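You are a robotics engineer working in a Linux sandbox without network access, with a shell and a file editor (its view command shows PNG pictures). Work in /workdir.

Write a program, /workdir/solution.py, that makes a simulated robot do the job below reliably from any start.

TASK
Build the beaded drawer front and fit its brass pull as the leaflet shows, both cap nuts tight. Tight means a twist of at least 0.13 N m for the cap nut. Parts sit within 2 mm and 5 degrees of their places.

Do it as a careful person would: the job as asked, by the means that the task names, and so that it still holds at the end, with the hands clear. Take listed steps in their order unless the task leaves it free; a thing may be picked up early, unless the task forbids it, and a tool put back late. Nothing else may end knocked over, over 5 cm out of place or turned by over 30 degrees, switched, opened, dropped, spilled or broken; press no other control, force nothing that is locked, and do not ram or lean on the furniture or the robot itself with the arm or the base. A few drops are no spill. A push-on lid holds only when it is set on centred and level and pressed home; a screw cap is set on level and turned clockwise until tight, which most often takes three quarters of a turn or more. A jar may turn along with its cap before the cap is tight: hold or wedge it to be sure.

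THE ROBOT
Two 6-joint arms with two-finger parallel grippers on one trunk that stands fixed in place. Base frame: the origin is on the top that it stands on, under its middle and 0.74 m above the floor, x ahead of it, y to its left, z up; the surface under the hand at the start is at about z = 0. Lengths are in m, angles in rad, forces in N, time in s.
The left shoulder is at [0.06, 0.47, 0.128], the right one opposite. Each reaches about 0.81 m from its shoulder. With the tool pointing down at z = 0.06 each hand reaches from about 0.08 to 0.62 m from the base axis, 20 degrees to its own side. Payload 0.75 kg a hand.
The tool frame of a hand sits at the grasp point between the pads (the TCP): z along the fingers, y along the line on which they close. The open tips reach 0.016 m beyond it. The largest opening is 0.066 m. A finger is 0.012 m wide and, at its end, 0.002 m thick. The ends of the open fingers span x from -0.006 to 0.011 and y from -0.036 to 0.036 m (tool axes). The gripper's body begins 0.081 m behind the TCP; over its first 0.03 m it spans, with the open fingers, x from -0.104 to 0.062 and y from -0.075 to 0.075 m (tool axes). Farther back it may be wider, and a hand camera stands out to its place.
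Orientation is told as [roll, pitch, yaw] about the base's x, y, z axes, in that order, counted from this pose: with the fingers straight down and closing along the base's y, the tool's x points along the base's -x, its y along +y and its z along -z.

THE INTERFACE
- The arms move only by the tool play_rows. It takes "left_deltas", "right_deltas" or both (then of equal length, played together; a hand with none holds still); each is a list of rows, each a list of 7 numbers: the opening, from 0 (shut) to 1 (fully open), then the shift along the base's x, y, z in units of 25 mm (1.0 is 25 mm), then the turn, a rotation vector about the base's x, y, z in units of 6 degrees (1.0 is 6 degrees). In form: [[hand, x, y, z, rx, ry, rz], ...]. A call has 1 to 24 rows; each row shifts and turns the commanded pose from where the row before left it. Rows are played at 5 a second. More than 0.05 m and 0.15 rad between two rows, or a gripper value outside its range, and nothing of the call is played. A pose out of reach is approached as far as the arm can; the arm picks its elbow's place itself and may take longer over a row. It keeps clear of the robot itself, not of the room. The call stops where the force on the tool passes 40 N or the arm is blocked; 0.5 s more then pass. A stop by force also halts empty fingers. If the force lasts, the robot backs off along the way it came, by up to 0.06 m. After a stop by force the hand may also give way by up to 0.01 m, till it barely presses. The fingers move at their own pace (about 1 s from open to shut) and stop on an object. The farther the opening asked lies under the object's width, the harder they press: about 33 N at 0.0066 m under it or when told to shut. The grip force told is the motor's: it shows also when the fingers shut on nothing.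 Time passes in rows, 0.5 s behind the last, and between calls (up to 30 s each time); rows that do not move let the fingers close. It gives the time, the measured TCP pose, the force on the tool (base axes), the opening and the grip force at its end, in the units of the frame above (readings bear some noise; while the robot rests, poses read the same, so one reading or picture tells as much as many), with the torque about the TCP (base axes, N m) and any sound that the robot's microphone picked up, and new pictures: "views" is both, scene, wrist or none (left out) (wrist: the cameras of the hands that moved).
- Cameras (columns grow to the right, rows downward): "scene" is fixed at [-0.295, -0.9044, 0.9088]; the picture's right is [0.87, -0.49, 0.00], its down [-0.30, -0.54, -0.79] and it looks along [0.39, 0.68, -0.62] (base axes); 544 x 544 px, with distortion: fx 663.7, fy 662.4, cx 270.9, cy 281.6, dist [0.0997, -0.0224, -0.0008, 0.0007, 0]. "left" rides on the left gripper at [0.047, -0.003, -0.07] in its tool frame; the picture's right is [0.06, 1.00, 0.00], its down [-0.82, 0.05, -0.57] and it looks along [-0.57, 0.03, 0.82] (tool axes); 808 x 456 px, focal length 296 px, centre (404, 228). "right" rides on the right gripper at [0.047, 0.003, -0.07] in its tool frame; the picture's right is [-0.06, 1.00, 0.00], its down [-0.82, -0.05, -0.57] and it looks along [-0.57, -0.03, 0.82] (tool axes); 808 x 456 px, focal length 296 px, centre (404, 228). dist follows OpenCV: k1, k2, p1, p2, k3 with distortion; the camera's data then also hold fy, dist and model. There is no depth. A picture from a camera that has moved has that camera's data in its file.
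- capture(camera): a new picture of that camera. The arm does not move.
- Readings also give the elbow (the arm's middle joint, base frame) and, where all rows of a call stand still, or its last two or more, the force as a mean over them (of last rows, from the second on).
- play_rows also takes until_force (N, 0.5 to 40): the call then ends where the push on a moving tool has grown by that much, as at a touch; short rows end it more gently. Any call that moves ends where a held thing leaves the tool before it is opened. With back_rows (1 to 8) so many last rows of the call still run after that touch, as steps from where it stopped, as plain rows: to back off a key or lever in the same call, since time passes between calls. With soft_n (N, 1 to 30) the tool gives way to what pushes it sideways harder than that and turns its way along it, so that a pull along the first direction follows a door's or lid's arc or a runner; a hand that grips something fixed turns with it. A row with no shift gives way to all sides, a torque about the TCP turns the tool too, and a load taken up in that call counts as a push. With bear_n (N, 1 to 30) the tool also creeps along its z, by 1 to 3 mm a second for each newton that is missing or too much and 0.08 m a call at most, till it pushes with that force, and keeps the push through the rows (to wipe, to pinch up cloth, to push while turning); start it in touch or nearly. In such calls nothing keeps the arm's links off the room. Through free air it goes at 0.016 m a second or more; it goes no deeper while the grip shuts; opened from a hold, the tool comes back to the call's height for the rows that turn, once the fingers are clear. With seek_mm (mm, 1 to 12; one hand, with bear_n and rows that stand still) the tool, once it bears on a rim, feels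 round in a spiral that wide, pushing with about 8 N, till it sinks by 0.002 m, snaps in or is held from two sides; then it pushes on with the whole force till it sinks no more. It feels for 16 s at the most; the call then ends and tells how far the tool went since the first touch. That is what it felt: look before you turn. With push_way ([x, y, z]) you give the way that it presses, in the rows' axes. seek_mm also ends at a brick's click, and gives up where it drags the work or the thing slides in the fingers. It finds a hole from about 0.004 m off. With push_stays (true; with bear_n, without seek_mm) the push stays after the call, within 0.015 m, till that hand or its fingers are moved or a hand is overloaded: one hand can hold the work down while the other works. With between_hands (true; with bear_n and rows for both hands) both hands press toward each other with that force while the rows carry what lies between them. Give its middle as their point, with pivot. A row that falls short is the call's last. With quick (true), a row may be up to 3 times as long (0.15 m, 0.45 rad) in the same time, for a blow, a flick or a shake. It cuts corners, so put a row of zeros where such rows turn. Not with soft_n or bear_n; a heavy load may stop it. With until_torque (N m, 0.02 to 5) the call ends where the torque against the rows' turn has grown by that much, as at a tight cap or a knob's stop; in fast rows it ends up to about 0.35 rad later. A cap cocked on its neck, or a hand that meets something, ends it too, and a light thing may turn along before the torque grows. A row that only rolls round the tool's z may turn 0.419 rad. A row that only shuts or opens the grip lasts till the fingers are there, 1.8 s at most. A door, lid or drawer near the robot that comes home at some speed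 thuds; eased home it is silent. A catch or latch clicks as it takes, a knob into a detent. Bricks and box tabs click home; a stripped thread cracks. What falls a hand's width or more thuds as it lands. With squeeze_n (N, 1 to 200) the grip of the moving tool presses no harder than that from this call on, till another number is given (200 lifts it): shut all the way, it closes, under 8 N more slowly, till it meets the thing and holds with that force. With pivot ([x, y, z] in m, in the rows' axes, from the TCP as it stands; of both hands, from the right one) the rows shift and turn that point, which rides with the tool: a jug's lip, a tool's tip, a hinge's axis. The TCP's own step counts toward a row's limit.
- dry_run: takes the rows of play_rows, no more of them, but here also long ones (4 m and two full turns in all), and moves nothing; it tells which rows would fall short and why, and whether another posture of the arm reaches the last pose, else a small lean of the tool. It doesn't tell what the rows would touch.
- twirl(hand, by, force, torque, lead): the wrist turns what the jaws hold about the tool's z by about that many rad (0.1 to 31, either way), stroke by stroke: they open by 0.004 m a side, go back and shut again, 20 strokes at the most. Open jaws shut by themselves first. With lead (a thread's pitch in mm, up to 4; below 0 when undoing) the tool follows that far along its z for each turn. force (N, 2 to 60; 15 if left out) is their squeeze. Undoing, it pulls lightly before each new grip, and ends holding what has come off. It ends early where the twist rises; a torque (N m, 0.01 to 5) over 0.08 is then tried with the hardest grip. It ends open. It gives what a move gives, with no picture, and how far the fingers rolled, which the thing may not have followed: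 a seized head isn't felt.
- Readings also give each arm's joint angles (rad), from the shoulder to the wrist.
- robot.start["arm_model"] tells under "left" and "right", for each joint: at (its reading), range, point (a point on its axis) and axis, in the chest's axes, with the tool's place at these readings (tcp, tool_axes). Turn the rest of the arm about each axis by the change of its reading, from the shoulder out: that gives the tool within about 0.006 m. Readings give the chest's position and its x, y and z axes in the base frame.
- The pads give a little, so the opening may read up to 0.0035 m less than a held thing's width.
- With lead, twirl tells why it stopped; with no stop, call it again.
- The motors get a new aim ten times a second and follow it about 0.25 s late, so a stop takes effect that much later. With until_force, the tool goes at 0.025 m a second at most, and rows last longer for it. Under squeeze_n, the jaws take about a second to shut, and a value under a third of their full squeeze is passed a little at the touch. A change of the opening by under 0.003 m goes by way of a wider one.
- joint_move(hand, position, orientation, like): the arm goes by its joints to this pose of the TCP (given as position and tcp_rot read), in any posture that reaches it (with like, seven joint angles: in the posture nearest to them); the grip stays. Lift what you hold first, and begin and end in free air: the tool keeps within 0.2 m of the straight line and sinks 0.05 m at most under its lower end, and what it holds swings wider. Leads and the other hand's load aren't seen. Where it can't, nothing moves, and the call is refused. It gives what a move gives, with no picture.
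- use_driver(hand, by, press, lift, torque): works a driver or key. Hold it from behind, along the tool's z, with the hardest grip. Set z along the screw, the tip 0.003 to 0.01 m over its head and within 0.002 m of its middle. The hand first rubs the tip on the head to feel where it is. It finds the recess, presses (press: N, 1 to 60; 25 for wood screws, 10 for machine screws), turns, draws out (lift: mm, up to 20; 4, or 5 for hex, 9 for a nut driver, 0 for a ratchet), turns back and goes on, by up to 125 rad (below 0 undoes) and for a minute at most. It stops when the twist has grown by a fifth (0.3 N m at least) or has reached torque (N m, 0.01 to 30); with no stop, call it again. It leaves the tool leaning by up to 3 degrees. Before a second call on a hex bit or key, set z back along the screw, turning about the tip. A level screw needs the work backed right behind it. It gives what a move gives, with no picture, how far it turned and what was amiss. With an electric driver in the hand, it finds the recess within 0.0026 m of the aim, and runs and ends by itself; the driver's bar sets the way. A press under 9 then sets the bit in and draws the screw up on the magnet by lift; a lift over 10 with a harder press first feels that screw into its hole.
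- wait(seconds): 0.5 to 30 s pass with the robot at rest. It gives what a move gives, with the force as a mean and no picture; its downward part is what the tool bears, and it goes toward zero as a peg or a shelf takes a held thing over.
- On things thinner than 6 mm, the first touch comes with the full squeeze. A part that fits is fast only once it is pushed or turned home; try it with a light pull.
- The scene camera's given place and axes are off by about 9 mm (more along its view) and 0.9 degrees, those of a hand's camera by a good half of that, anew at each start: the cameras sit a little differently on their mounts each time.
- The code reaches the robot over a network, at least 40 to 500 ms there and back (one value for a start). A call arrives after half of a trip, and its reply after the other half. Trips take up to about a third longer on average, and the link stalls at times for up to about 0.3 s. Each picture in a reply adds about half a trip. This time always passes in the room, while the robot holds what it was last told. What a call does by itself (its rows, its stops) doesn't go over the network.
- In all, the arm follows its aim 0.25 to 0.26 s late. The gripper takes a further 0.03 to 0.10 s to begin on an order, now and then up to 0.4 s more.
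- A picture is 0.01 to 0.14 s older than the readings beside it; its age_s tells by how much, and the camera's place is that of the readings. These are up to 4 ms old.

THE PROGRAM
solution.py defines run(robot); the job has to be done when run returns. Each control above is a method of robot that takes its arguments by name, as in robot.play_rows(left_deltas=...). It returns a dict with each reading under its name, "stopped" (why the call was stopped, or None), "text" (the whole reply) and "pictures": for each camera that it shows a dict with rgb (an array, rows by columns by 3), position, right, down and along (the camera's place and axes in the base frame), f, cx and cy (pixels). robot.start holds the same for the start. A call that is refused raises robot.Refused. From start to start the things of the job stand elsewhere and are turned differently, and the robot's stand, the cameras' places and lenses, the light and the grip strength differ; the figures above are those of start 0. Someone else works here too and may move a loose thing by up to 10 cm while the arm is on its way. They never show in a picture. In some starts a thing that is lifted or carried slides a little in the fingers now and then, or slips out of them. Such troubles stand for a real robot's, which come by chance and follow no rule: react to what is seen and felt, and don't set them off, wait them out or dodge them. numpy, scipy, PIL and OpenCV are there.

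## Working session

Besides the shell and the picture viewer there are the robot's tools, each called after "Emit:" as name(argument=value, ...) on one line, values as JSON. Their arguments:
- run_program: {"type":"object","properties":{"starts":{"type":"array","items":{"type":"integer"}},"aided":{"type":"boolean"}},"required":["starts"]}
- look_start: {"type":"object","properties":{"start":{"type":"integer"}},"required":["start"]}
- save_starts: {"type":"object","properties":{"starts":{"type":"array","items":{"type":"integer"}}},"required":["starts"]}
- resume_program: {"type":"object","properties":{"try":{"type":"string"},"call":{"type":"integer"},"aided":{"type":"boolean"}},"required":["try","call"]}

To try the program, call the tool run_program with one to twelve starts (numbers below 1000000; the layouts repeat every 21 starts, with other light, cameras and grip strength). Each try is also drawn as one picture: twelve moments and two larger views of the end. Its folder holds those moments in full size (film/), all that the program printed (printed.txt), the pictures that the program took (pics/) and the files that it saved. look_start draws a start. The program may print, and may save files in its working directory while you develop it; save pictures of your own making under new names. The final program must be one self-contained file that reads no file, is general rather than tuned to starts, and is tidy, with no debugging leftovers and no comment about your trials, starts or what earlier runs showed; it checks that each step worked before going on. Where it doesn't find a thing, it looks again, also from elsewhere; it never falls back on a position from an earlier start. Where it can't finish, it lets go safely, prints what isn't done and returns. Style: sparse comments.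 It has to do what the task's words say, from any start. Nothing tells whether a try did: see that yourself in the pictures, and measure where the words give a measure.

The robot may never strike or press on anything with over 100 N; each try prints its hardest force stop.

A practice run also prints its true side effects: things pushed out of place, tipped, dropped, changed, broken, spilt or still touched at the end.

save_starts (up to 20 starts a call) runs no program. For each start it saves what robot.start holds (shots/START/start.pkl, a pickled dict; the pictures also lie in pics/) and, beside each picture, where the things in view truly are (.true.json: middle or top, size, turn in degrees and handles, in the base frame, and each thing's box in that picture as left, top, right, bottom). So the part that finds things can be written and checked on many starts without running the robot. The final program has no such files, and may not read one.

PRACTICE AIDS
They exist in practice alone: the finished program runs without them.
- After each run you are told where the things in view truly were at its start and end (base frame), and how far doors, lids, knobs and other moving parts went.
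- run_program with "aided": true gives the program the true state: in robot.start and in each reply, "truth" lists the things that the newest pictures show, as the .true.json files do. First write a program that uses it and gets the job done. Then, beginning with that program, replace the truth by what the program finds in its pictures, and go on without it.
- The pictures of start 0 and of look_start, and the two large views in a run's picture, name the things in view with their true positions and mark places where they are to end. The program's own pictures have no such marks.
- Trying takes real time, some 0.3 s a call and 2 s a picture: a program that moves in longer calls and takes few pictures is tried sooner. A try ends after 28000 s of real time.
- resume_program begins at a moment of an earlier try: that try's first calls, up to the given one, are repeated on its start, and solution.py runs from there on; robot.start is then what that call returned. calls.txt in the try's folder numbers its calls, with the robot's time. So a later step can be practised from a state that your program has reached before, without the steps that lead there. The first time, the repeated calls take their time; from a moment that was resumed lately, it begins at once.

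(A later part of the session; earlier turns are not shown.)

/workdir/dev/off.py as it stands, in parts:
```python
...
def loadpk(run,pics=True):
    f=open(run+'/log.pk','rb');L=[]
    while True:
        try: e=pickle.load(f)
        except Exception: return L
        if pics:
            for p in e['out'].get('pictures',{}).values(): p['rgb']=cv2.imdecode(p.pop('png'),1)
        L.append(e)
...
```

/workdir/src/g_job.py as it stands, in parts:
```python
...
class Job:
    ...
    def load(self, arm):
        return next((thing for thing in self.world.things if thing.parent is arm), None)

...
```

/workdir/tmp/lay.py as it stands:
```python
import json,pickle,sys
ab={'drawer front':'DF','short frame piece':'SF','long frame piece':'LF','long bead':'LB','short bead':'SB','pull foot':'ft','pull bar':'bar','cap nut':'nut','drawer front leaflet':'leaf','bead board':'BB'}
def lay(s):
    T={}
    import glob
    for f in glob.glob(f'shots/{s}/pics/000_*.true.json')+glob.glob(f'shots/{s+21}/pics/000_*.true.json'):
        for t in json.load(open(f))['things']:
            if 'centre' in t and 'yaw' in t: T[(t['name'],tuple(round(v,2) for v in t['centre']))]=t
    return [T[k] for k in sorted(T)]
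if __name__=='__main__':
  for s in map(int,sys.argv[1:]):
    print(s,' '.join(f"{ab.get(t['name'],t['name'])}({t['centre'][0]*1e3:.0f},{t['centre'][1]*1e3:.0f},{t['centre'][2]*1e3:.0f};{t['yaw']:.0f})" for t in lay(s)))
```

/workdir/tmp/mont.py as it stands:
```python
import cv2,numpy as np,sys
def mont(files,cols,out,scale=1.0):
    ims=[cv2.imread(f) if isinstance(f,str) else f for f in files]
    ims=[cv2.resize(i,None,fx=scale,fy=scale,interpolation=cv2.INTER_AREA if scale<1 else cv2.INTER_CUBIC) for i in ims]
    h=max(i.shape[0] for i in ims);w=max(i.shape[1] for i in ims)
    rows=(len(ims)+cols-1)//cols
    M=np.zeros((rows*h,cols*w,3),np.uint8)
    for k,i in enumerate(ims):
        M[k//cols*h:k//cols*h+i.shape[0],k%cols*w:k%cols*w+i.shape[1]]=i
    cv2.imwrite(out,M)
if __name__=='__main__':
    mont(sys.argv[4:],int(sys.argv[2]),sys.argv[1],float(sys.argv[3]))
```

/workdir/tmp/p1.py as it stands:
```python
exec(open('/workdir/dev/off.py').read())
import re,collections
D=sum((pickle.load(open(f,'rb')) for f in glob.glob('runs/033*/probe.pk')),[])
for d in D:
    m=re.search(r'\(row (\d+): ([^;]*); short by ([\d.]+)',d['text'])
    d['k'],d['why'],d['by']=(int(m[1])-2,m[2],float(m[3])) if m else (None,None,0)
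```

```bash
cd /workdir && sed -n 340,660p src/g_job.py; cat dev/tail.py
```

```text
            return (inv(world.front.pose) @ part.pose)[2, 3]

        def seat():
            """How low the part can go; on a bead the fingertips may meet the frame first."""
            tips = apply(inv(world.front.pose) @ arm.pose, hand_points(0)[0][:4])[:, 2].min()
            return max(place[2, 3], height() - tips + 0.027) if 'bead' in part.kind else place[2, 3]

        def threaded():
            """Gives a nut its first turn, which carries it aside unless the stud is in its hole."""
            if height() > rim - 0.5 * MM:
                arm.creep(part.pose[:3, 3], goal(rim - 0.005)[:3, 3] + spiral(2 * MM))
            start = arm.q[5]
            arm.roll(STROKE, picture=True)
            self.frictions, self.free_run = [arm.twist], 2 * np.pi * THREAD / LEAD - (STROKE - start) - 1.5
            world.front.loosen(1.5, 1.5, 0, 0, 0, 10)
            self.look_down(arm, part, 0.3)
            note('  turned', offset(inv(goal(rim)) @ part.pose)[:3] * 1e3)
            if self.leave_on_stud(part):
                return True
            arm.roll(start)
            return False

        def touch_down():
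            for above in (0.011, 0.004):
                arm.glide(arm.within_reach(tool(rim + above)), pace=0.008, picture=True)
                self.look_down(arm, part, 0.3)
            arm.settle(tool(rim + 0.003), 2)
            note('  hover', offset(inv(goal(rim + 0.003)) @ part.pose) * 1e3, 'sd', np.sqrt(np.diag((lambda H: H @ world.belief.P @ H.T)(world.belief.relative(part, world.front)[1]))) * 1e3)
            arm.creep(part.pose[:3, 3], np.array([goal(rim + z * MM)[:3, 3] for z in (3, 2, 0.5, -1, -2.5, -4)]))
            note('  first', offset(inv(goal(rim)) @ part.pose) * 1e3)

        def sink():
            """Pushes on while the part yields, and feels round where it does not."""
            last, radii = rim, [2, 3, 4]
            while height() > seat() + 1.5 * MM:
                now = height()
                if now < last - 1.8 * MM:
                    arm.glide(tool(max(seat() - 0.004, now - 0.022)), pace=0.005, free=False)
                elif radii and not (part.kind == 'long bead' and now < rim - 0.004 and len(radii) < 3):
                    arm.creep(part.pose[:3, 3], goal(now - 0.004)[:3, 3] + spiral(radii.pop(0) * MM))
                else:
                    return False
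                last = now
                note('  push ', offset(inv(goal(seat())) @ part.pose) * 1e3, len(radii))
            return True

        self.travel(arm, self.raised(arm, tool(rim + 0.02)))
        held, front = self.look_down(arm, part, 3)
        if not front:
            self.find_front()
        if not (held and front):
            raise Trouble('the %s and its place are not both in sight' % part.kind)
        for _ in range(4):
            touch_down()
            home = threaded() if part.kind == NUT else sink()
            if part.kind == 'long bead' and height() < rim - 0.004:
                return self.bed_in(arm, part, rim)
            if home:
                return
            self.slacken(arm, part, 0.3, 20)
            arm.glide(arm.within_reach(shift(z=rim + 0.012 - height()) @ arm.pose), pace=0.006)
        raise Trouble('the %s does not go in' % part.kind)

    def bed_in(self, arm, bead, rim):
        """A long bead may have one end on the frame: it is drawn toward its lower end till both are in the groove."""
        front = self.world.front
        for _ in range(3):
            bead.loosen(3, 0, 0, 0, 0, 0)
            self.slacken(arm, bead, 1.5, 60)
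            arm.play([arm.aim], True)
            self.look_down(arm, bead, 0.1)
            T = inv(front.pose) @ bead.pose
            top = T[2, 3] + abs(T[2, 0]) * bead.shape.size[0] / 2
            note('  askew' if top > rim - 1.5 * MM else '  level', T[:3, 3] * 1e3, '%.0f top %.1f' % (T[2, 0] * 1e3, top * 1e3), front.pose[:2, 3] * 1e3)
            if top < rim - 1.5 * MM:
                return
            way = front.pose[:3, 0] * -np.sign(T[2, 0] * T[0, 0])
            drawn = shift(*np.clip(abs(T[0, 3]) + 0.003, 0.006, 0.012) * way) @ arm.pose
            arm.glide(shift(z=0.002) @ drawn, shift(z=-0.011) @ drawn, pace=0.003, free=False)
            front.loosen(3, 1, 0, 0, 0, 8)

    # ------------------------------------------------------------ screwing down

    def leave_on_stud(self, part):
        """A nut in line with a stud belongs to it from now on: lifting it could lift the drawer front."""
        world = self.world
        x, y, z = (inv(world.front.pose) @ part.pose)[:3, 3]
        if part.shape is SHAPES[NUT] and np.hypot(abs(x) - STUD, y) < 3 * MM and -4 * MM < z - SEAT < 9.5 * MM:
            world.remove(part)
            T = shift(np.sign(x) * STUD, 0, SEAT + np.clip(z - SEAT, 0, THREAD - 0.7 * LEAD))
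            return world.add(part.shape, T, spread(0.7, 0.7, 1, 1, 1, 1), world.front)

    def mounted(self):
        return next((nut for nut in self.world.loose(NUT) if nut.parent is self.world.front), None)

    def round_nut(self, arm, nut, height):
        """The upright tool pose, at the wrist's present turn, with the fingertips so far above a nut's bottom.

        To be run down a nut is held near the wrist's axis, to be twisted hard near the fingertips' middle.
        """
        T = nut.pose @ shift(z=FINGERTIPS[2, 3] + height) @ DOWN
        return T @ turn(2, yaw_of(inv(T) @ arm.pose)) @ shift(x=-2.2 * MM if self.free_run < 1 else -0.8 * MM)

    def sight_nut(self, arm, nut):
        """Finds a nut on its stud in the newest picture; the drawer front may have been dragged along."""
        world, view = self.world, self.world.open_view(arm)
        for doubt in (1, 6):
            world.front.loosen(doubt, doubt, 0, 0, 0, 6 * doubt)
            fits = world.follow(view, world.front, 3 * doubt), world.follow(view, nut, 3)
            note('  sight', doubt, '%.2f %.2f' % (fits[0].support, fits[1].support), offset(inv(self.round_nut(arm, nut, 0.0055)) @ arm.pose)[:3] * 1e3, world.front.pose[:2, 3] * 1e3, '%.1f' % np.degrees(yaw_of(world.front.pose)))
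            if fits[1].good:
                break
        return fits[0].good, fits[1].good

    def return_to(self, arm, nut):
        """Brings the fingers back round a nut that is on its stud."""
        arm.grip = 1
        for height in (0.05, 0.025):
            arm.glide(arm.within_reach(self.round_nut(arm, nut, height)), pace=0.012, picture=True)
            front, seen = self.sight_nut(arm, nut)
            if not front:
                self.find_front()
                raise Trouble('the drawer front has moved')
            if not seen:
                self.lose(nut)
                raise Trouble('the cap nut has come off')
        arm.grip = opening_for(nut.shape) / OPENING
        arm.glide(arm.within_reach(self.round_nut(arm, nut, 0.0075)), pace=0.005)

    def regrip(self, arm, nut):
        """Lets go of a nut, winds the wrist back, looks and grips again well clear of the bar."""
        arm.set_grip(opening_for(nut.shape))
        if arm.roll(-STROKE, picture=True):
            raise Trouble('the wrist is held up')
        if not self.sight_nut(arm, nut)[1]:
            raise Trouble('the cap nut is out of sight')
        arm.settle(self.round_nut(arm, nut, 0.0055), 2.5, 3)
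        arm.set_grip(0)
        if abs(arm.width - nut.shape.size[1]) > 4 * MM:
            raise Trouble('the grip missed the cap nut')

    def stroke(self, arm, nut):
        """Turns a nut till the wrist's end or its seat, and gives the twist beyond the wrist's friction.

        Near the seat it goes step by step, as fingers that slip far squeeze the nut out.
        """
        twist = 0
        while arm.aim[5] < STROKE - 0.1 and twist < TIGHT:
            step = min(max(self.free_run, 0.34), STROKE - arm.aim[5])
            self.free_run -= step
            if arm.roll(arm.aim[5] + step, 0.4 if step > 1 else 0.18):
                raise Trouble('the cap nut has slipped from the fingers')
            twist = (arm.twist - np.median(self.frictions or arm.twist)) / RESTING
            if twist < TIGHT:
                self.frictions.append(arm.twist)
            if nut.local[2, 3] > SEAT and (twist < TIGHT or step > 1):
                nut.local[2, 3] -= LEAD * step / (2 * np.pi)
        note('  stroke left %.1f twist %.2f w %.1f' % (self.free_run, twist, arm.width * 1e3), 'free %.2f' % np.median(self.frictions))
        return twist

    def fasten(self, arm, nut, places):
        """Runs a nut down, and twists it on till several fresh grips in a row show it tight."""
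        slot = np.argmin([abs(place[0, 3] - nut.local[0, 3]) for place in places])
        place, twists, tight = places[slot], [], False
        for _ in range(22):
            self.regrip(arm, nut)
            twist = self.stroke(arm, nut)
            twists = twists + [twist] if twist >= TIGHT else []
            tight = len(twists) >= 5 or len(twists) >= 3 and np.mean(twists[-3:]) > 2.4 * TIGHT
            if tight:
                break
        print('Cap nut: the wrist holds %.2f N m at rest.' % (RESTING * max(twists, default=0)))
        note('  twist', _ + 1, np.array(twists) * RESTING * 100, 'F %.0f' % arm.reply[arm.side + '_grasp_force'])
        nut.local, self.frictions, self.free_run = place.copy(), [], 0
        seen = self.release(arm, nut, self.world.front, 0.0075)
        arm.jump(arm.pose)
        down = self.seated(arm, nut, place, seen)
        if not down and self.second_goes < 2:
            self.second_goes += 1
            self.lose(nut)
            raise Trouble('the cap nut is not down on the bar')
        if not (down and tight):
            self.faults.append('a cap nut is not tight')
        self.world.merge(nut, places.pop(slot))

    # ------------------------------------------------------------ the steps

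    def choose(self, kind, places):
        """The part and the place to go on with, and how to take the part."""
        parts = self.world.loose(kind)
        if not parts:
            raise Trouble('no %s is found' % kind)
        plans = {(i, j): Planner(self.world, self.arms, part, self.world.front.pose @ place).pick()
                 for i, part in enumerate(parts) for j, place in enumerate(places)}

        def total(pair):
            """A part that has come to lie on the drawer front goes first."""
            rest = [plan[0] for (i, j), plan in plans.items() if i != pair[0] and j != pair[1]]
            in_the_way = self.world.on_front(*parts[pair[0]].pose[:2, 3])
            return min(plans[pair][0], 100) + 0.9 * min(*rest, 100, 100) - 10 * in_the_way
        i, j = min(plans, key=total)
        return parts[i], j, plans[i, j]

    def fetch(self, kind, places):
        if kind in self.last_seen or not self.world.loose(kind):
            self.search(kind)
        part, self.slot, (cost, arm, symmetry, grasp) = self.choose(kind, places)
        note(arm.robot.n, 'pick', kind, arm.side, 'cost %.1f' % cost, part.pose[:3, 3] * 1e3, 'tilt %.0f' % np.degrees(np.arcsin(grasp[0, 2])), 'x %.0f' % ((grasp @ FINGERTIPS)[0, 3] * 1e3), 'TOPPLED' * (part.shape in TOPPLED))
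        if np.isinf(cost):
            self.lose(part)
            raise Trouble('the %s is out of reach' % kind)
        part.relabel(symmetry)
        self.pick(arm, part, grasp)

    def advance(self, kind, places, rim):
        if not self.world.front:
            for arm in self.arms:
                arm.jump(arm.facing(*PARKED))
            self.survey()
            checkpoint(self)
        if self.mounted():
            self.return_to(self.active, self.mounted())
        elif not self.load(self.active):
            self.fetch(kind, places)
        if self.load(self.active):
            self.deliver(self.active, self.load(self.active), places, rim)
        if self.mounted():
            self.fasten(self.active, self.mounted(), places)

    def deliver(self, arm, part, places, rim):
        """Takes a held part one move nearer to its place."""
        world, kind = self.world, part.kind
        stuck, self.attempts = self.attempts >= 2, self.attempts + 1
        if part.may_be_inverted and not stuck:
            self.check_top(arm, part)
        toppled = part.shape in TOPPLED
        if toppled and 'bead' in kind and not stuck:
            return self.hand_over(arm, part)
        goal, final = Planner(world, self.arms, part, world.front.pose @ places[self.slot]).put(arm, stuck)
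        note(arm.robot.n, '  put', final, goal[:3, 3] * 1e3, 'w %.1f' % (arm.width * 1e3))
        if toppled or not final:
            if not self.lay_down(arm, part, goal) or final or stuck:
                self.lose(part)
            return
        place = inv(world.front.pose) @ goal
        self.insert(arm, part, place, rim)
        if kind == NUT:
            return
        if not self.seated(arm, part, place, self.release(arm, part, world.front, 0.0025 if rim < 0.03 else 0.005)):
            part.attach(None)
            raise Trouble('the %s does not sit right' % kind)
        miss = offset(inv(place) @ part.local)
        world.merge(part, place @ flat(*np.clip(miss[:2], -0.6 * MM, 0.6 * MM), 0, miss[5] * (kind == FOOT)))
        places.pop(self.slot)

    def inspect(self):
        """Looks the work over; a frame piece or bead that has left its place has to be fitted again."""
        world = self.world
        self.find_front()
        views = self.watch(world.front.pose)
        for number, (shape, local) in reversed(list(enumerate(world.fitted))):
            T = world.front.pose @ local
            fits = [view.best_fit(shape, inv(view.pose) @ T, spread(2, 2, 1, 3, 3, 5), world.scene(view), 2)
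                    for view in views]
            note('  inspect', shape.kind, *['%.0f/%.2f' % (fit.seen, fit.support) for fit in fits])
            if local[2, 3] < 0.02 and sum(fit.seen * (0.5 - fit.support) for fit in fits) > 5:
                world.unmerge(number)
                self.steps.insert(0, (shape.kind, [local], 0.026))

    def stand_clear(self):
        if self.load(self.active):
            self.attempts = 2
            self.deliver(self.active, self.load(self.active), *self.steps[0][1:])
        self.park(self.active)

    def attempt(self, action, *arguments):
        """Tells whether an action went through; after a mishap the hands are first lifted clear."""
        try:
            if self.upset:
                self.recover()
            self.upset = False
            checkpoint(self)
            action(*arguments)
        except MISHAPS as mishap:
            note(self.active.robot.n, 'TROUBLE', mishap, '' if isinstance(mishap, Trouble) else _tb.format_exc())
            print('Trying again: %s.' % mishap)
            self.upset = True
        return not self.upset

    def work(self):
        moves, inspections = 0, 0
        while self.steps and moves < 14:
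            kind, places, rim = self.steps[0]
            count = len(places)
            self.attempt(self.advance, kind, places, rim)
            moves = 0 if len(places) < count else moves + 1
            if not places:
                self.steps.pop(0)
            if not self.steps and inspections < 3:
                inspections += 1
                if not any(self.attempt(self.inspect) for _ in range(3)):
                    self.faults.append('the last look at the work')

    def finish(self):
        """Sets down what is still held, takes the hands clear and tells what is left undone."""
        any(self.attempt(self.stand_clear) for _ in range(3))
        self.faults += ['%d x %s not fitted' % (len(places), kind) for kind, places, _ in self.steps]
        print('Not done: %s.' % '; '.join(self.faults) if self.faults else 'Done.')


def run(robot):
    job = Job(robot)
    job.work()
    job.finish()


import pickle as _pk, time as _tm, os as _os, copy as _copy, traceback as _tb
class Rec:
    def __init__(s,r,n=0):
        s._r=r; s.start=r.start; s.Refused=r.Refused; s._f=open('log.pk','wb'); s.n=n; s._put('start',{},r.start); s.n=n
    def _put(s,name,kw,out):
        o=dict(out); o['pictures']={h:{**{k:v for k,v in p.items() if k!='rgb'},'png':cv2.imencode('.png',p['rgb'],[cv2.IMWRITE_PNG_COMPRESSION,1])[1]} for h,p in out.get('pictures',{}).items()}
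        _pk.dump(dict(name=name,kw=kw,out=o,n=s.n),s._f); s._f.flush(); s.t=out['t']
    def __getattr__(s,name):
        def f(**kw):
            out=getattr(s._r,name)(**kw); s.n+=1; s._put(name,kw,out); out['n']=s.n
            if out.get('stopped'): note(s.n,'   STOP',name,out['stopped'])
            return out
        return f
_lf=None
def note(*a):
    global _lf
    _lf=_lf or open('notes.txt','w')
    with np.printoptions(precision=1,suppress=True,linewidth=200): print(*a,file=_lf,flush=True)
_ALL=lambda:{**SHAPES,**{'T%d'%k:v for k,v in enumerate(TOPPLED)}}
_KL=('Job','World','Belief','Thing','Arm','Shape','Solid','Place')
class _P(_pk.Pickler):
    def persistent_id(s,o):
        if isinstance(o,Rec): return 'robot'
        if isinstance(o,type) and o.__name__ in _KL: return o.__name__
        if isinstance(o,dict) and 'pictures' in o: return 'reply'
        if isinstance(o,View): return 'none'
        if isinstance(o,Shape): return next(('S:'+k for k,v in _ALL().items() if v is o),None)
def _load(f,robot):
    class U(_pk.Unpickler):
        def persistent_load(s,k): return robot if k=='robot' else robot.start if k=='reply' else None if k=='none' else _ALL()[k[2:]] if k[:2]=='S:' else globals()[k]
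    return U(open(f,'rb')).load()
def checkpoint(job):
    r=job.arms[0].robot
    _os.makedirs('ck',exist_ok=True)
    with open('ck/%d_%.2f.pk'%(r.n,r.t),'wb') as f: _P(f).dump(job)
    if r.n<40: note(*['%s %s;'%(t.kind,(t.pose[:2,3]*1e3).round().astype(int)) for t in job.world.things])
    note(r.n,'t %.0f cpu %.0f'%(r.t,_tm.process_time()),'-----')
_fl=None
_follow=World.follow
def _follow2(self,view,thing,*a,**k):
    global _fl
    T,H=self.belief.relative(thing,view.arm.camera); S=H@self.belief.P@H.T+JITTER; scene=self.scene(view,thing)
    fit=_follow(self,view,thing,*a,**k)
    _fl=_fl or open('fits.pk','wb')
    raw=lambda sh:([(s.points.astype(np.float32),s.stuff) for s in sh.solids],sh.kind)
    nm=lambda sh:next((k for k,v in _ALL().items() if v is sh),None) or raw(sh)
    if fit.seen: _pk.dump(dict(n=view.reply.get('n',0),side=view.arm.side,kind=thing.kind,held=thing.parent is view.arm,shape=nm(thing.shape),T=T,S=S,scene=[(nm(s),U) for s,U in scene],step=fit.step,seen=fit.seen,support=fit.support,strength=fit.strength,good=fit.good,width=view.arm.width,mount=view.arm.camera.local,pose=view.pose),_fl); _fl.flush()
    return fit
World.follow=_follow2
def _job(robot):
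    import glob
    if robot.start['t']>0:
        S=_os.getcwd().split('start')[-1].split('_')[0]
        c=[(abs(float(f.split('_')[-1][:-3])-robot.start['t']),-_os.path.getmtime(f),f) for f in glob.glob('/workdir/runs/*_start%s/ck/*.pk'%S)]
        f=min(c,key=lambda x:(round(x[0],1),x[1]))[2]
        rec=Rec(robot,int(f.split('/')[-1].split('_')[0])); note('resume',f,robot.start['t'])
        job=_load(f,rec)
        for t in job.world.things: t.shape=Shape(FRONT,t.shape.solids) if t.kind==FRONT else t.shape if hasattr(t.shape,'rings') else SHAPES[t.kind]
        job.world.misses=getattr(job.world,'misses',[]); [setattr(t,'may_be_inverted',getattr(t,'may_be_inverted',False)) for t in job.world.things]; job.attempts=getattr(job,'attempts',0); job.world.bad_spots=getattr(job.world,'bad_spots',[]); job.last_seen={k:v for k,v in job.last_seen.items() if v.shape==(4,4)}
        job.upset=False; job.second_goes=getattr(job,'second_goes',0)
        if not hasattr(job.world,'fitted'):
            left={k:p for k,p,_ in job.steps}
            job.world.fitted=[(SHAPES[k],T) for k,pl,z,yaw,_ in STEPS for T in [flat(x*MM,y*MM,z*MM,np.radians(yaw)) for x,y in pl] if not any(norm(T-U)<1e-6 for U in left.get(k,[]))]
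        return job
    return Job(Rec(robot))
def truth(job,arm,*names):
    arm.play([arm.aim],True)
    T=arm.reply.get('truth') or []
    T=T['things'] if isinstance(T,dict) else T
    df=next(t for t in T if t['name']=='drawer front'); B=inv(flat(*df['centre'][:2],0,np.radians(df['yaw'])))
    note('  TRUE',*[(t['name'][:7],(apply(B,t['centre'])*1e3).round(1).tolist(),round(float(wrap(t['yaw']-df['yaw'],180)),1),t.get('tilt'),t.get('foot_top_z')) for t in T if t['name'] in names and norm(apply(B,t['centre'])[:2])<.14])
```

```bash
cd /workdir && cat tmp/v2.py dev/off.py tmp/q1.py; ls runs | tail -20; df -h /workdir | tail -1; free -m
```

```text
import sys,os
exec(open('/workdir/dev/off.py').read())
NM={'pull foot':'foot'}
AB={'short frame piece':'SF','long frame piece':'LF','long bead':'LB','short bead':'SB','foot':'ft','pull bar':'bar','cap nut':'nut'}
note=print
class R: pass
def test(run):
    L=loadpk(run,False); E=[e for e in L[1:] if e['out'].get('pictures')][:20]
    if L[0]['out']['t']>0 or len(E)<20: return
    for e in [L[0]]+E:
        for p in e['out']['pictures'].values(): p['rgb']=cv2.imdecode(p['png'],1)
    W=World(); r=R(); r.start=L[0]['out']; arms={h:Arm(W.belief,h,r) for h in('left','right')}; V=[]
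    for a in arms.values(): a.reply=r.start; W.open_view(a)
    for h,a in arms.items():
        own=[]
        for e in E:
            if h in e['out']['pictures']: a.take(e['out']);a.reply=e['out']; own.append(W.open_view(a))
        assert W.calibrate(own); V+=own
    W.discover(V)
    tr=[(NM.get(x['name'],x['name']),np.array(x['centre']),np.radians(x['yaw'])) for x in lay(int(run.split('start')[1])%21)]
    df=next(t for t in tr if t[0]==FRONT); tr=[t for t in tr if t[0] in NEEDED]
    yaw=yaw_of(W.front.pose); G=flat(*df[1][:2],0,yaw+wrap(df[2]-yaw,np.pi))@inv(flat(*W.front.pose[:2,3],0,yaw))
    def match(th):
        c=apply(G@th.pose,(0,0,th.shape.size[2]/2)); d=[norm(t[1]-c) if t[0]==th.kind else 9 for t in tr]; m=int(np.argmin(d)); return (m if d[m]<.022 else None),d[m]
    got=[match(t) for t in W.things[1:]]
    wrong=['%s(%.0f,%.0f)'%(AB[th.kind],*th.pose[:2,3]*1e3) for th,g in zip(W.things[1:],got) if g[0] is None]
    miss=['%s(%.0f,%.0f)'%(AB[x[0]],*x[1][:2]*1e3) for j,x in enumerate(tr) if j not in [g[0] for g in got]]
    riv=['%.2f>%.2f'%(W.rate(V,t.shape,t.pose,spread(2,2,2,1,1,20),1)[0],W.rival(V,t.shape,t.pose,spread(1,1,1,1,1,10))) for t in W.things if t.kind in FRAMES]
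    print(run[5:],'err%.0f'%(1e3*max(g[1] for g in got if g[0] is not None)),*riv,'| WRONG'*bool(wrong),*wrong,'| MISS'*bool(miss),*miss,flush=True)
if __name__=='__main__':
    runs=[r for a in sys.argv[1:] for r in sorted(glob.glob('runs/'+a))]
    import multiprocessing as mp
    with mp.Pool(2) as p: p.map(test,runs,1)
import sys,pickle,glob,time,json
for f in sorted(glob.glob('/workdir/src/[a-y]_*.py')): exec(compile(open(f).read(),f,'exec'))
sys.path.insert(0,'/workdir/tmp')
from mont import mont
from lay import lay
np.set_printoptions(linewidth=200,suppress=True,precision=1)
def loadlog(run):
    L=pickle.load(open(run+'/log.pkl','rb'))
    for e in L:
        for p in e['out'].get('pictures',{}).values():
            if 'png' in p: p['rgb']=cv2.imdecode(p['png'],1)
    return L
def overlay(view,rgb,items,scene=None,scale=1,col=(0,255,0),img=None):
    if img is None: img=cv2.resize(rgb[...,::-1],None,fx=scale,fy=scale,interpolation=cv2.INTER_CUBIC)
    for k,(sh,T) in enumerate(items):
        e=view.edge_points(sh,T,[x for j,x in enumerate(items) if j!=k]+(scene or []))
        for (u,v),st in zip((view.project(apply(T,e[0]))+.5)*scale-.5,e[4]):
            if 0<=u<img.shape[1]-2 and 0<=v<img.shape[0]-2:
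                u,v=int(round(u)),int(round(v)); img[v:v+2,u:u+2]=col if st else (255,0,255)
    return img
def loadpk(run,pics=True):
    f=open(run+'/log.pk','rb');L=[]
    while True:
        try: e=pickle.load(f)
        except Exception: return L
        if pics:
            for p in e['out'].get('pictures',{}).values(): p['rgb']=cv2.imdecode(p.pop('png'),1)
        L.append(e)
def plot(X,out='tmp/a.png',w=1400,h=170):
    ims=[]
    for Y in X:
        Y=np.array(Y);im=np.full((h,w,3),255,np.uint8);lo,hi=Y.min(),Y.max();sc=(h-20)/(hi-lo+1e-9)
        for g in np.arange(np.ceil(lo/5)*5,hi,5): cv2.line(im,(0,int(h-10-(g-lo)*sc)),(w,int(h-10-(g-lo)*sc)),(225,225,225))
        for y,c in zip(Y.T,[(255,0,0),(0,0,255),(0,160,0),(0,0,0)]):
            cv2.polylines(im,[np.int32(np.c_[np.arange(len(y))*(w-1)/len(y),h-10-(y-lo)*sc])],False,c,1,cv2.LINE_AA)
        cv2.putText(im,'%.0f..%.0f'%(lo,hi),(5,15),0,.5,(0,0,0));im[-1]=0;ims.append(im)
    cv2.imwrite(out,np.vstack(ims))
def loadfits(run):
    f=open(run+'/fits.pk','rb');F=[]
    while True:
        try: F.append(pickle.load(f))
        except Exception: return F
_ALL=lambda:{**SHAPES,**{'T%d'%k:v for k,v in enumerate(TOPPLED)}}
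def mkshape(x):
    return _ALL()[x] if isinstance(x,str) else Shape(FRONT,[Solid(p,s) for p,s in x[0]])
def getrun(k):
    return sorted(glob.glob('/workdir/runs/*%s'%k if '_' in k else '/workdir/runs/*_start%s'%k))[-1]
def viewof(L,f):
    e=next(e for e in L if e['n']==f['n'] and f['side'] in e['out']['pictures']); p=dict(e['out']['pictures'][f['side']])
    if 'rgb' not in p: p['rgb']=cv2.imdecode(p['png'],1)
    v=View(p); v.hide_fingers(finger_shape(f['width']),inv(f['mount'])); v.rgb=p['rgb']; v.pose=f['pose']; return v
def overlay(view,rgb,items,scene=None,scale=1,col=(0,255,0),img=None):
    if img is None: img=cv2.resize(rgb[...,::-1],None,fx=scale,fy=scale,interpolation=cv2.INTER_CUBIC)
    for k,(sh,T) in enumerate(items):
        e=view.edge_points(sh,T,[x for j,x in enumerate(items) if j!=k]+(scene or []))
        if not len(e[0]): continue
        px=view.project(apply(T,e[0])); s,h=view.profiles(px,e[1],e[2],2)
        for (u,v),st,ok,hid in zip((px+.5)*scale-.5,e[4],s[:,1:-1].max(1)>.35,h.any(1)):
            if not hid and 0<=u<img.shape[1]-2 and 0<=v<img.shape[0]-2:
                u,v=int(round(u)),int(round(v)); img[v:v+2,u:u+2]=((0,255,0) if st else (255,255,0)) if ok else ((0,0,255) if st else (255,0,255))
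    return img
class _R:
    n=0; t=0; Refused=Exception
def loadjob(run,n):
    """job at checkpoint n, and the log"""
    L=loadpk(run,False); r=_R(); r.start=next(e for e in L if e['n']==n)['out']
    class U(pickle.Unpickler):
        def persistent_load(s,k): return r if k=='robot' else r.start if k=='reply' else None if k=='none' else _ALL()[k[2:]] if k[:2]=='S:' else globals()[k]
    job=U(open(glob.glob(run+'/ck/%d_*'%n)[0],'rb')).load()
    for t in job.world.things: t.shape=Shape(FRONT,t.shape.solids) if t.kind==FRONT else t.shape if hasattr(t.shape,'rings') else SHAPES[t.kind]
    job.world.bad_spots=getattr(job.world,'bad_spots',[])
    job.world.misses=getattr(job.world,'misses',[])
    return job,L
def replay(job,L,a,b):
    """views of the calls a..b"""
    for e in L:
        if a<=e['n']<=b:
            for arm in job.arms:
                p=e['out']['pictures'].get(arm.side)
                if p:
                    if 'rgb' not in p: p['rgb']=cv2.imdecode(p['png'],1)
                    arm.reply=e['out']; arm.take(e['out']); v=job.world.open_view(arm); v.rgb=p['rgb']; v.n=e['n']; yield v
import glob,re,sys,numpy as np
kind=sys.argv[1]
for r in sorted(glob.glob('runs/03[02]*')):
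    cur=None; 
    for l in open(r+'/notes.txt'):
        m=re.match(r'(\d+) pick (.*) (left|right)',l)
        v=lambda:np.array(re.search(r'\[(.*?)\]',l)[1].split(),float)
        if m: cur=dict(k=m[2],n=m[1],side=m[3][0],seq=[],last=None,first=None) 
        elif cur and cur['k']==kind:
            s=l.strip()
            if s.startswith('hover'): cur['seq'].append(0); 
            elif s.startswith('first'): cur['first']=v(); cur.setdefault('f0',v())
            elif s.startswith('push'): cur['last']=v(); cur['seq'][-1]=3-int(s.split()[-1])
            elif s.startswith('placed') and cur['last'] is not None:
                print(r[-3:],cur['n'].rjust(3),cur['side'],''.join(map(str,cur['seq'])).ljust(9),'f0',cur['f0'][:3],'first',cur['first'][:2],'last',cur['last'][[0,1,5]],'placed',v()[:2]); cur=None
030_start211
030_start214
030_start215
030_start217
030_start218
031_start217
032_start219
032_start220
032_start221
032_start222
032_start223
032_start224
032_start225
032_start227
032_start228
032_start229
032_start232
032_start238
033_start0
033_start1
/dev/vda        252G  8.2G   73G  11% /
               total        used        free      shared  buff/cache   available
Mem:            3984         358        3644          13         211        3626
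Swap:              0           0           0
```

```bash
cd /workdir && cat dev/sm.py dev/nt.sh tmp/p2.py; cat dev/r10.py; ls runs/032*start220/; cat runs/032*start220/printed.txt; tail -3 runs/032*start220/calls.txt
```

```text
import sys,glob,re
AB={'short frame piece':'SF','long frame piece':'LF','long bead':'LB','short bead':'SB','foot':'ft','pull bar':'bar','cap nut':'nut'}
for r in sorted(glob.glob('/workdir/runs/%s_start*'%sys.argv[1]),key=lambda r:int(r.split('start')[1])):
    o=[];h=0;t=''
    for l in open(r+'/notes.txt'):
        l=l.strip(); m=re.match(r'(\d+) pick (.*) (left|right)',l)
        if m: o.append(' %s:%s%s'%(m[1],AB[m[2]],m[3][0].upper())); h=0
        elif 'put False' in l: o.append('>')
        elif l.startswith('hover'): h+=1; o.append('+' if h>1 else '')
        elif l.startswith('examine'): o.append('{e%s}'%re.search(r' (\d \d\.\d\d)',l)[1])
        elif l.startswith('round'): o.append('{%s}'%l)
        elif l.startswith('surveyed'): o.append('{survey}')
        elif l.startswith('DROP'): o.append('{DROP}')
        elif l.startswith('askew'): o.append('a')
        elif l.startswith('twist'): o.append('(%s)'%l[6:])
        elif 'TROUBLE' in l:
            x=l.split('TROUBLE ')[1]
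            for k,v in AB.items(): x=x.replace(k,v)
            x=re.sub(r'stopped in row \d+ \(\w+ hand\): |; the commanded.*|the | and its place are not both','',x)
            o.append('[%s %s]'%(l.split()[0],x[:32]))
        elif 'Error' in l: o.append(l)
        elif '-----' in l: t=l[:-6]
    print('S'+r.split('start')[1],''.join(o),'|',t)
#!/bin/bash
# notes of the newest run of a start, from call $2 on, $3 lines
r=$(ls -d /workdir/runs/*_start$1 | tail -1)
awk -v a=${2:-0} '/^[0-9]+ /{if($1>=a)p=1} p' $r/notes.txt | grep -v '^  File\|^    ' | sed 's/  */ /g; s/\[ /[/g; s/frame piece/fr/' | cut -c1-${4:-150} | head -${3:-60}
exec(open('/workdir/tmp/p1.py').read())
from scipy.optimize import least_squares
def bd(d):
    if d['k'] is None: return d['P'][-1]
    k=d['k']; s=norm((d['P'][1]-d['P'][0])[:3,3]); f=min(1,d['by']/s); return d['P'][k]*(1-f)+d['P'][k-1]*f
def pts(v): return np.array([(v[0],v[1],v[2]),(v[0],-v[1],v[2]),(v[3],0,v[4]),(v[5],0,v[6])])*MM
def clear(v,T,c,R,H):
    P=apply(T,pts(v)); return (np.hypot(norm(P[...,:2]-c[:,None],axis=-1),np.maximum(0,P[...,2]-H*MM)).min(1)/MM-R)
B=np.array([bd(d) for d in D]); free=np.array([d['k'] is None for d in D]); tr=np.array([d['trunk'] for d in D]); c=np.array([d['shoulder'][:2] for d in D])*~tr[:,None]
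def res(v):
    r=np.where(tr,clear(v,B,c,v[9],v[10]),clear(v,B,c,v[7],v[8])); return np.where(free,np.minimum(r,0),r)
best=min((least_squares(res,np.array([0,60,-85,60,-70,-40,-90,110,120,60,300])+np.random.randn(11)*15,loss='soft_l1',f_scale=4) for _ in range(12)),key=lambda s:s.cost)
r=res(best.x); print(best.x)
for m,n in((~tr&~free,'base'),(tr&~free,'trunk'),(free,'free')): print(n,np.percentile(r[m],[0,5,25,50,75,95,100]))
for name,v in dict(simple=[0,70,-85,50,-85,0,-85,105,115,50,300]).items():
    f=lambda w:res(np.r_[0,w[0],-81,w[1],-81,0,-81,w[2:]]); s=least_squares(f,[60,50,110,120,60,300],loss='soft_l1',f_scale=4); r=f(s.x); print(s.x)
    for m,n in((~tr&~free,'base'),(tr&~free,'trunk'),(free,'free')): print(n,np.percentile(r[m],[0,5,25,50,75,95,100]))
# practice harness: maps the self-collision guard with dry runs
def run(robot):
    job=Job(Rec(robot)); rnd=np.random.default_rng(int(_os.getcwd().split('start')[-1])); out=[]; t0=_tm.time()
    for arm in job.arms: arm.jump(arm.facing(*PARKED))
    for k in range(260):
        arm=job.arms[k%2]; A=arm.chain(arm.aim)[0]
        az=rnd.uniform(-115,45); h=rnd.choice([.02,.03,.05,.08,.12]); roll=rnd.uniform(-150,150); tilt=rnd.choice([0,0,rnd.uniform(-32,32),rnd.uniform(-32,32)])
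        grip=rnd.choice([.4,.83])
        if k%5==4:
            p0=np.array([.22,.2*np.sign(arm.shoulder[1]),h]); p1=np.array([rnd.uniform(-.03,.08),rnd.uniform(-.08,.15)*np.sign(arm.shoulder[1]),h])
            R=arm.facing(-80,.3,h,0,roll)@turn(1,np.radians(tilt)); P=[pose(R[:3,:3],p) for p in np.linspace(p0,p1,23)]
        else: P=[arm.facing(az,r,h,0,roll)@turn(1,np.radians(tilt)) for r in np.linspace(.25,.118,23)]
        mid=arm.chain((arm.aim+arm.solve(P[0]))/2)[0]; Q=[A,mid]+P
        rows=[[float(grip),*((B-A_)[:3,3]/.025).tolist(),*(rotvec(B@inv(A_))/np.radians(6)).tolist()] for A_,B in zip(Q,Q[1:])]
        try: r=robot.dry_run(**{arm.side+'_deltas':rows}); txt=r['text']
        except robot.Refused as e: txt='REFUSED '+str(e)
        out.append(dict(side=arm.side,shoulder=arm.shoulder,P=np.array(P),q=arm.solve(np.array(P)),text=txt,grip=grip,par=(az,h,roll,tilt),trunk=k%5==4))
        if k%20==19: _pk.dump(out,open('probe.pk','wb'))
        if _tm.time()-t0>420: break
    _pk.dump(out,open('probe.pk','wb')); print(len(out),'%.0f s'%(_tm.time()-t0))
calls.txt
ck
film
film.png
fits.pk
log.pk
notes.txt
pics
printed.txt
solution.py
25 87.0 s play_rows
26 90.4 s play_rows
27 93.0 s play_rows
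```

```bash
cd /workdir && cat tmp/p1.py; python - <<'E'
import pickle,collections,re
D=pickle.load(open('runs/033_start0/probe.pk','rb'))
for d in D[:6]: print(repr(d['text'])[:600]); print()
E
grep -n "as far as" -r runs/032_start224/notes.txt | head -3
python - <<'E'
exec(open('/workdir/dev/off.py').read())
import glob,collections
c=collections.Counter()
for r in sorted(glob.glob('/workdir/runs/03[02]*')):
    L=loadpk(r,False); k=[e for e in L if 'as far as' in e['out'].get('text','')]
    print(r[-12:],len(L),len(k),[e['n'] for e in k][:12])
    if k: print('   ',[l for l in k[0]['out']['text'].split('\n') if 'as far as' in l][0][:400])
E
```

```text
exec(open('/workdir/dev/off.py').read())
import re,collections
D=sum((pickle.load(open(f,'rb')) for f in glob.glob('runs/033*/probe.pk')),[])
for d in D:
    m=re.search(r'\(row (\d+): ([^;]*); short by ([\d.]+)',d['text'])
    d['k'],d['why'],d['by']=(int(m[1])-2,m[2],float(m[3])) if m else (None,None,0)
"left hand would fall short: row 17, 18, 19, 20, 21, 22, 23, 24 (row 17: the arm would meet the robot's body; short by 0.006 m and 0.0 rad; no clear posture reaches the last pose from here)"

'every row is in reach'

"left hand would fall short: row 20, 21, 22, 23, 24 (row 20: the arm would meet the robot's body; short by 0.005 m and 0.0 rad; no clear posture reaches the last pose from here)"

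'every row is in reach'

"left hand would fall short: row 24 (row 24: the arm would meet the robot's body; short by 0.01 m and 0.0 rad; no clear posture reaches the last pose from here; it does with the tool turned by [0.105, 0.244, -0.035] rad about the base axes)"

'every row is in reach'

030_start210 574 0 []
030_start211 782 0 []
030_start214 524 0 []
030_start215 562 0 []
030_start217 740 0 []
030_start218 608 0 []
032_start219 763 0 []
032_start220 28 0 []
032_start221 467 0 []
032_start222 583 0 []
032_start223 475 0 []
032_start224 530 96 [48, 49, 53, 80, 81, 82, 84, 85, 112, 113, 116, 117]
    left hand out of reach, approached as far as the arm can: row 7 (row 7: the arm would meet the robot's body; short by 0.004 m and 0.0 rad)
032_start225 551 0 []
032_start227 483 0 []
032_start228 600 0 []
032_start229 516 0 []
032_start232 779 0 []
032_start238 28 0 []
```

```bash
cd /workdir && export OMP_NUM_THREADS=1; for k in 'long frame piece' 'short bead' 'pull bar'; do echo $k; python tmp/q1.py "$k" | sed 's/  */ /g; s/\[ /[/g'; done
```

```text
long frame piece
210 71 l 1 f0 [1.1 0.8 0.5] first [1.1 0.8] last [0.8 0.1 -3.1] placed [0.9 -0.5]
210 118 l 33 f0 [-1.4 -1.8 0.3] first [-0.6 -0.8] last [0.5 -1.5 -0.8] placed [0.7 -0.3]
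214 85 l 0 f0 [-0.3 0. -5.1] first [-0.3 0. ] last [0.3 0.4 -0.1] placed [0.5 -0.3]
214 108 l 31 f0 [0.1 0.1 0.4] first [-1.8 -2.1] last [-0.8 -2. 1.4] placed [-1. -0.9]
215 104 l 0 f0 [1. -0. -1.8] first [1. -0.] last [0.7 0.7 1.5] placed [-0.5 0.2]
215 123 l 3332 f0 [-0.9 -0.4 1.1] first [0.1 -0.2] last [0.7 -1.2 2.5] placed [0.8 -0.4]
217 77 l 0 f0 [1.1 0.1 -2.8] first [1.1 0.1] last [1.1 0. 0.4] placed [-0.2 -0.1]
217 99 l 32 f0 [-0.8 -1.9 -1.1] first [-2.4 -2.1] last [0.3 -1.2 2. ] placed [1.9 -0.5]
218 72 l 1 f0 [1.1 0.4 -1.2] first [1.1 0.4] last [0.4 0.4 0.6] placed [1. 0.2]
218 94 l 2 f0 [-0. -0.4 -0.5] first [-0. -0.4] last [-0.1 -1.7 4.5] placed [-0.2 -0.6]
219 72 l 1 f0 [0.5 0.9 -1.7] first [0.5 0.9] last [0.9 -0.2 -0.5] placed [-0.3 -0.3]
219 94 l 1 f0 [0.3 0.7 -1.5] first [0.3 0.7] last [1. -0. 1.9] placed [-0.4 -0.5]
221 81 l 3 f0 [-1.6 1.1 -0.1] first [-1.6 1.1] last [-0. 0.5 -2. ] placed [2.2 -0.1]
221 103 l 31 f0 [-0.5 1.1 -0.8] first [-1.4 1.4] last [0.8 1.1 -0.7] placed [0.8 0.2]
222 74 l 0 f0 [0.6 0.1 -3.9] first [0.6 0.1] last [0.7 -0.1 -3.1] placed [-0.7 -0.2]
222 96 l 3333 f0 [-0.9 -1.3 0.3] first [-0.7 -0.5] last [0.1 -1.7 -2.1] placed [0.7 -0.7]
223 72 l 2 f0 [0.3 -1.2 -0.1] first [0.3 -1.2] last [1.3 -0.6 -4. ] placed [1.8 0.2]
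223 92 l 31 f0 [-0. 1.2 -0.6] first [-0.8 0.4] last [0.3 0.2 -2. ] placed [0.6 0.2]
225 65 l 3 f0 [-0.6 0.3 -0.6] first [-0.6 0.3] last [0.3 1.7 1.4] placed [0.5 0.1]
225 91 l 1 f0 [0.2 -1. -1. ] first [0.2 -1. ] last [1.4 -0.1 1.9] placed [1.1 0.2]
227 69 l 0 f0 [-0.3 -0.6 -4.8] first [-0.3 -0.6] last [0.2 -0. 0.6] placed [-1.1 0.2]
227 86 l 1 f0 [0.4 1.3 -1.4] first [0.4 1.3] last [1. -0.8 3.5] placed [0.7 -0.4]
228 92 l 2 f0 [-0.2 0.4 -0.6] first [-0.2 0.4] last [0.4 0.2 -0.1] placed [0.7 0. ]
228 113 l 0 f0 [1.2 -0.8 -2.5] first [1.2 -0.8] last [1.4 -0.1 1.6] placed [0.2 -0. ]
229 90 l 1 f0 [0.5 -0.1 -0.8] first [0.5 -0.1] last [1.1 0.5 -3.5] placed [1. 0.4]
229 109 l 3 f0 [-1.5 0.8 -0.9] first [-1.5 0.8] last [0.3 -0.4 -1.5] placed [-0.1 -0.4]
232 330 l 333 f0 [-0.7 1. -0.7] first [-0.9 1.1] last [-0.3 2.9 -5.6] placed [0.2 0.8]
232 368 r 33 f0 [-0.1 -0.3 0.1] first [-0.6 -1.3] last [-0.7 -1.3 2.3] placed [1.8 0.1]
short bead
210 209 r 0 f0 [-1. -0.1 -2.1] first [-1. -0.1] last [-1.6 0.4 -4.3] placed [-0.8 -0.3]
210 242 l 0 f0 [0.2 0.6 -3.8] first [0.2 0.6] last [-0.7 1.1 -0.2] placed [-0.4 1.3]
214 198 r 0 f0 [-0.5 -0.1 -3.8] first [-0.5 -0.1] last [0. -0.2 1.1] placed [-0.1 -0.3]
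214 217 r 3 f0 [-0.2 -1.8 1.2] first [-0.2 -1.8] last [-1.2 -1.1 1.9] placed [-0. -0.7]
215 222 r 0 f0 [0.4 0. -3.5] first [0.4 0. ] last [-0.7 -0.5 3.6] placed [-1. -0.6]
215 242 r 0 f0 [-0.7 0.4 -3.7] first [-0.7 0.4] last [0. 0.1 3.2] placed [-0.8 0.5]
217 220 r 1 f0 [-0.9 -1.2 0.1] first [-0.9 -1.2] last [-0.3 0.1 -2.8] placed [0.4 -0.1]
217 257 l 0 f0 [0.6 0.5 -5. ] first [0.6 0.5] last [0.9 -0.1 5.7] placed [0.2 0.1]
218 174 r 0 f0 [0.5 0.4 -2.9] first [0.5 0.4] last [0.6 0.4 -2.3] placed [1.1 -0. ]
218 209 l 0 f0 [0.5 -0. -2.3] first [0.5 -0. ] last [-0.1 0.2 -0.5] placed [0.3 0.5]
219 341 l 1 f0 [0.9 -1.2 -1.4] first [0.9 -1.2] last [0.7 0.2 -3.6] placed [0.2 0.1]
219 363 r 33332 f0 [-1.2 0.4 -0.5] first [-0.6 -0.6] last [-3.4 0.3 -3.3] placed [-0.7 -0.2]
221 202 r 0 f0 [0.6 -0.6 -4.2] first [0.6 -0.6] last [-0.3 -0.3 2.2] placed [0.7 -0.7]
221 221 r 0 f0 [1.5 -0.5 -7.5] first [1.5 -0.5] last [0.2 0.9 -0.1] placed [-1.9 0.1]
222 219 r 0 f0 [-0.3 -0.2 -2.3] first [-0.3 -0.2] last [0.3 0.2 0.1] placed [-0.6 0.3]
222 251 l 1 f0 [-0.2 -0.3 -1.8] first [-0.2 -0.3] last [-0.4 0.7 -0.3] placed [-0.8 1.3]
223 165 r 0 f0 [0. -0.5 -2.5] first [0. -0.5] last [-0.9 -0.1 0.6] placed [-3.3 -0. ]
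223 181 r 1 f0 [-1. 0.6 -0.5] first [-1. 0.6] last [-0.7 0.4 -0.1] placed [-1.4 -0.1]
225 198 r 0 f0 [-0. 0.2 -2.7] first [-0. 0.2] last [0.4 0.2 0.6] placed [-0.1 1.1]
225 220 l 0 f0 [0.2 0.4 -3.6] first [0.2 0.4] last [-1.8 -0.4 -0.7] placed [-3.3 0.2]
227 157 r 0 f0 [-1.1 -0.3 -1.8] first [-1.1 -0.3] last [-0.4 0.4 -3.1] placed [-0.8 0.8]
228 258 r 0 f0 [0.2 0.4 -2. ] first [0.2 0.4] last [-0.7 0.1 5.1] placed [0.5 0.2]
228 281 l 1 f0 [0.6 -0.2 -2.8] first [0.6 -0.2] last [3.4 0.7 5.3] placed [3.2 0.4]
229 180 r 0 f0 [0.3 0.7 -2. ] first [0.3 0.7] last [-0.6 -0.4 0.9] placed [-1.6 -0.1]
229 202 r 1 f0 [-0.1 -0.9 -1. ] first [-0.1 -0.9] last [-1.3 0.2 -2.3] placed [-1.6 -1.5]
232 455 r 0 f0 [1.5 0.1 -3.2] first [1.5 0.1] last [-0.7 1.2 2.2] placed [-0.3 0. ]
232 479 r 0 f0 [-0.9 0.9 -2.9] first [-0.9 0.9] last [-0.6 0.1 0.4] placed [-0.8 -0. ]
pull bar
210 307 r 331 f0 [-1.8 0.7 -0.6] first [0.5 0.7] last [1.2 0.1 -1.2] placed [-0.4 -0.3]
214 294 r 0 f0 [0.8 -0.2 -2.7] first [0.8 -0.2] last [1.3 -0.5 2.8] placed [1.3 -0.6]
215 337 r 0 f0 [0.1 -0.1 -3.7] first [0.1 -0.1] last [0.7 -0.3 -1.5] placed [0.3 -0.4]
217 321 r 0 f0 [0.9 0.5 -4.3] first [0.9 0.5] last [0.2 -0.2 -4.9] placed [-0. -0.2]
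218 301 r 3333 f0 [-1.3 0.2 0.7] first [-0.8 0.3] last [-0.4 1.6 -1.6] placed [-0.3 0.8]
219 516 r 31 f0 [-0.8 -0.2 3.5] first [-0.8 0.3] last [0.1 0.6 0.8] placed [-0.3 0.6]
221 284 r 0 f0 [-0.3 0.2 -4.9] first [-0.3 0.2] last [-0.2 -0.7 -0.9] placed [-0.3 -0.7]
222 317 r 31 f0 [-1.8 0.4 0.2] first [-1.4 1.2] last [-0.1 0.3 5.6] placed [-0.3 0.4]
223 245 r 1 f0 [-0.5 -1.1 0.4] first [-0.5 -1.1] last [0.4 -0.4 0.8] placed [0.3 -0.5]
225 296 l 0 f0 [0.6 -0.9 -4.1] first [0.6 -0.9] last [-0.2 -0.9 -0.4] placed [-0.4 -0.7]
227 245 r 31 f0 [-1.6 1.3 0.7] first [-0.8 0.2] last [-0.1 0.7 2.6] placed [-0.6 0. ]
228 357 l 1 f0 [0.1 -0.4 -1.2] first [0.1 -0.4] last [0.1 -1. -3. ] placed [-0.1 -0.5]
229 299 r 0 f0 [0.8 -0.5 -3. ] first [0.8 -0.5] last [0.1 -0.2 1.1] placed [-1. 0.1]
232 548 r 1 f0 [-0.4 -0.8 -1.2] first [-0.4 -0.8] last [-0.3 -0.6 3.1] placed [-1.2 -0.1]
```

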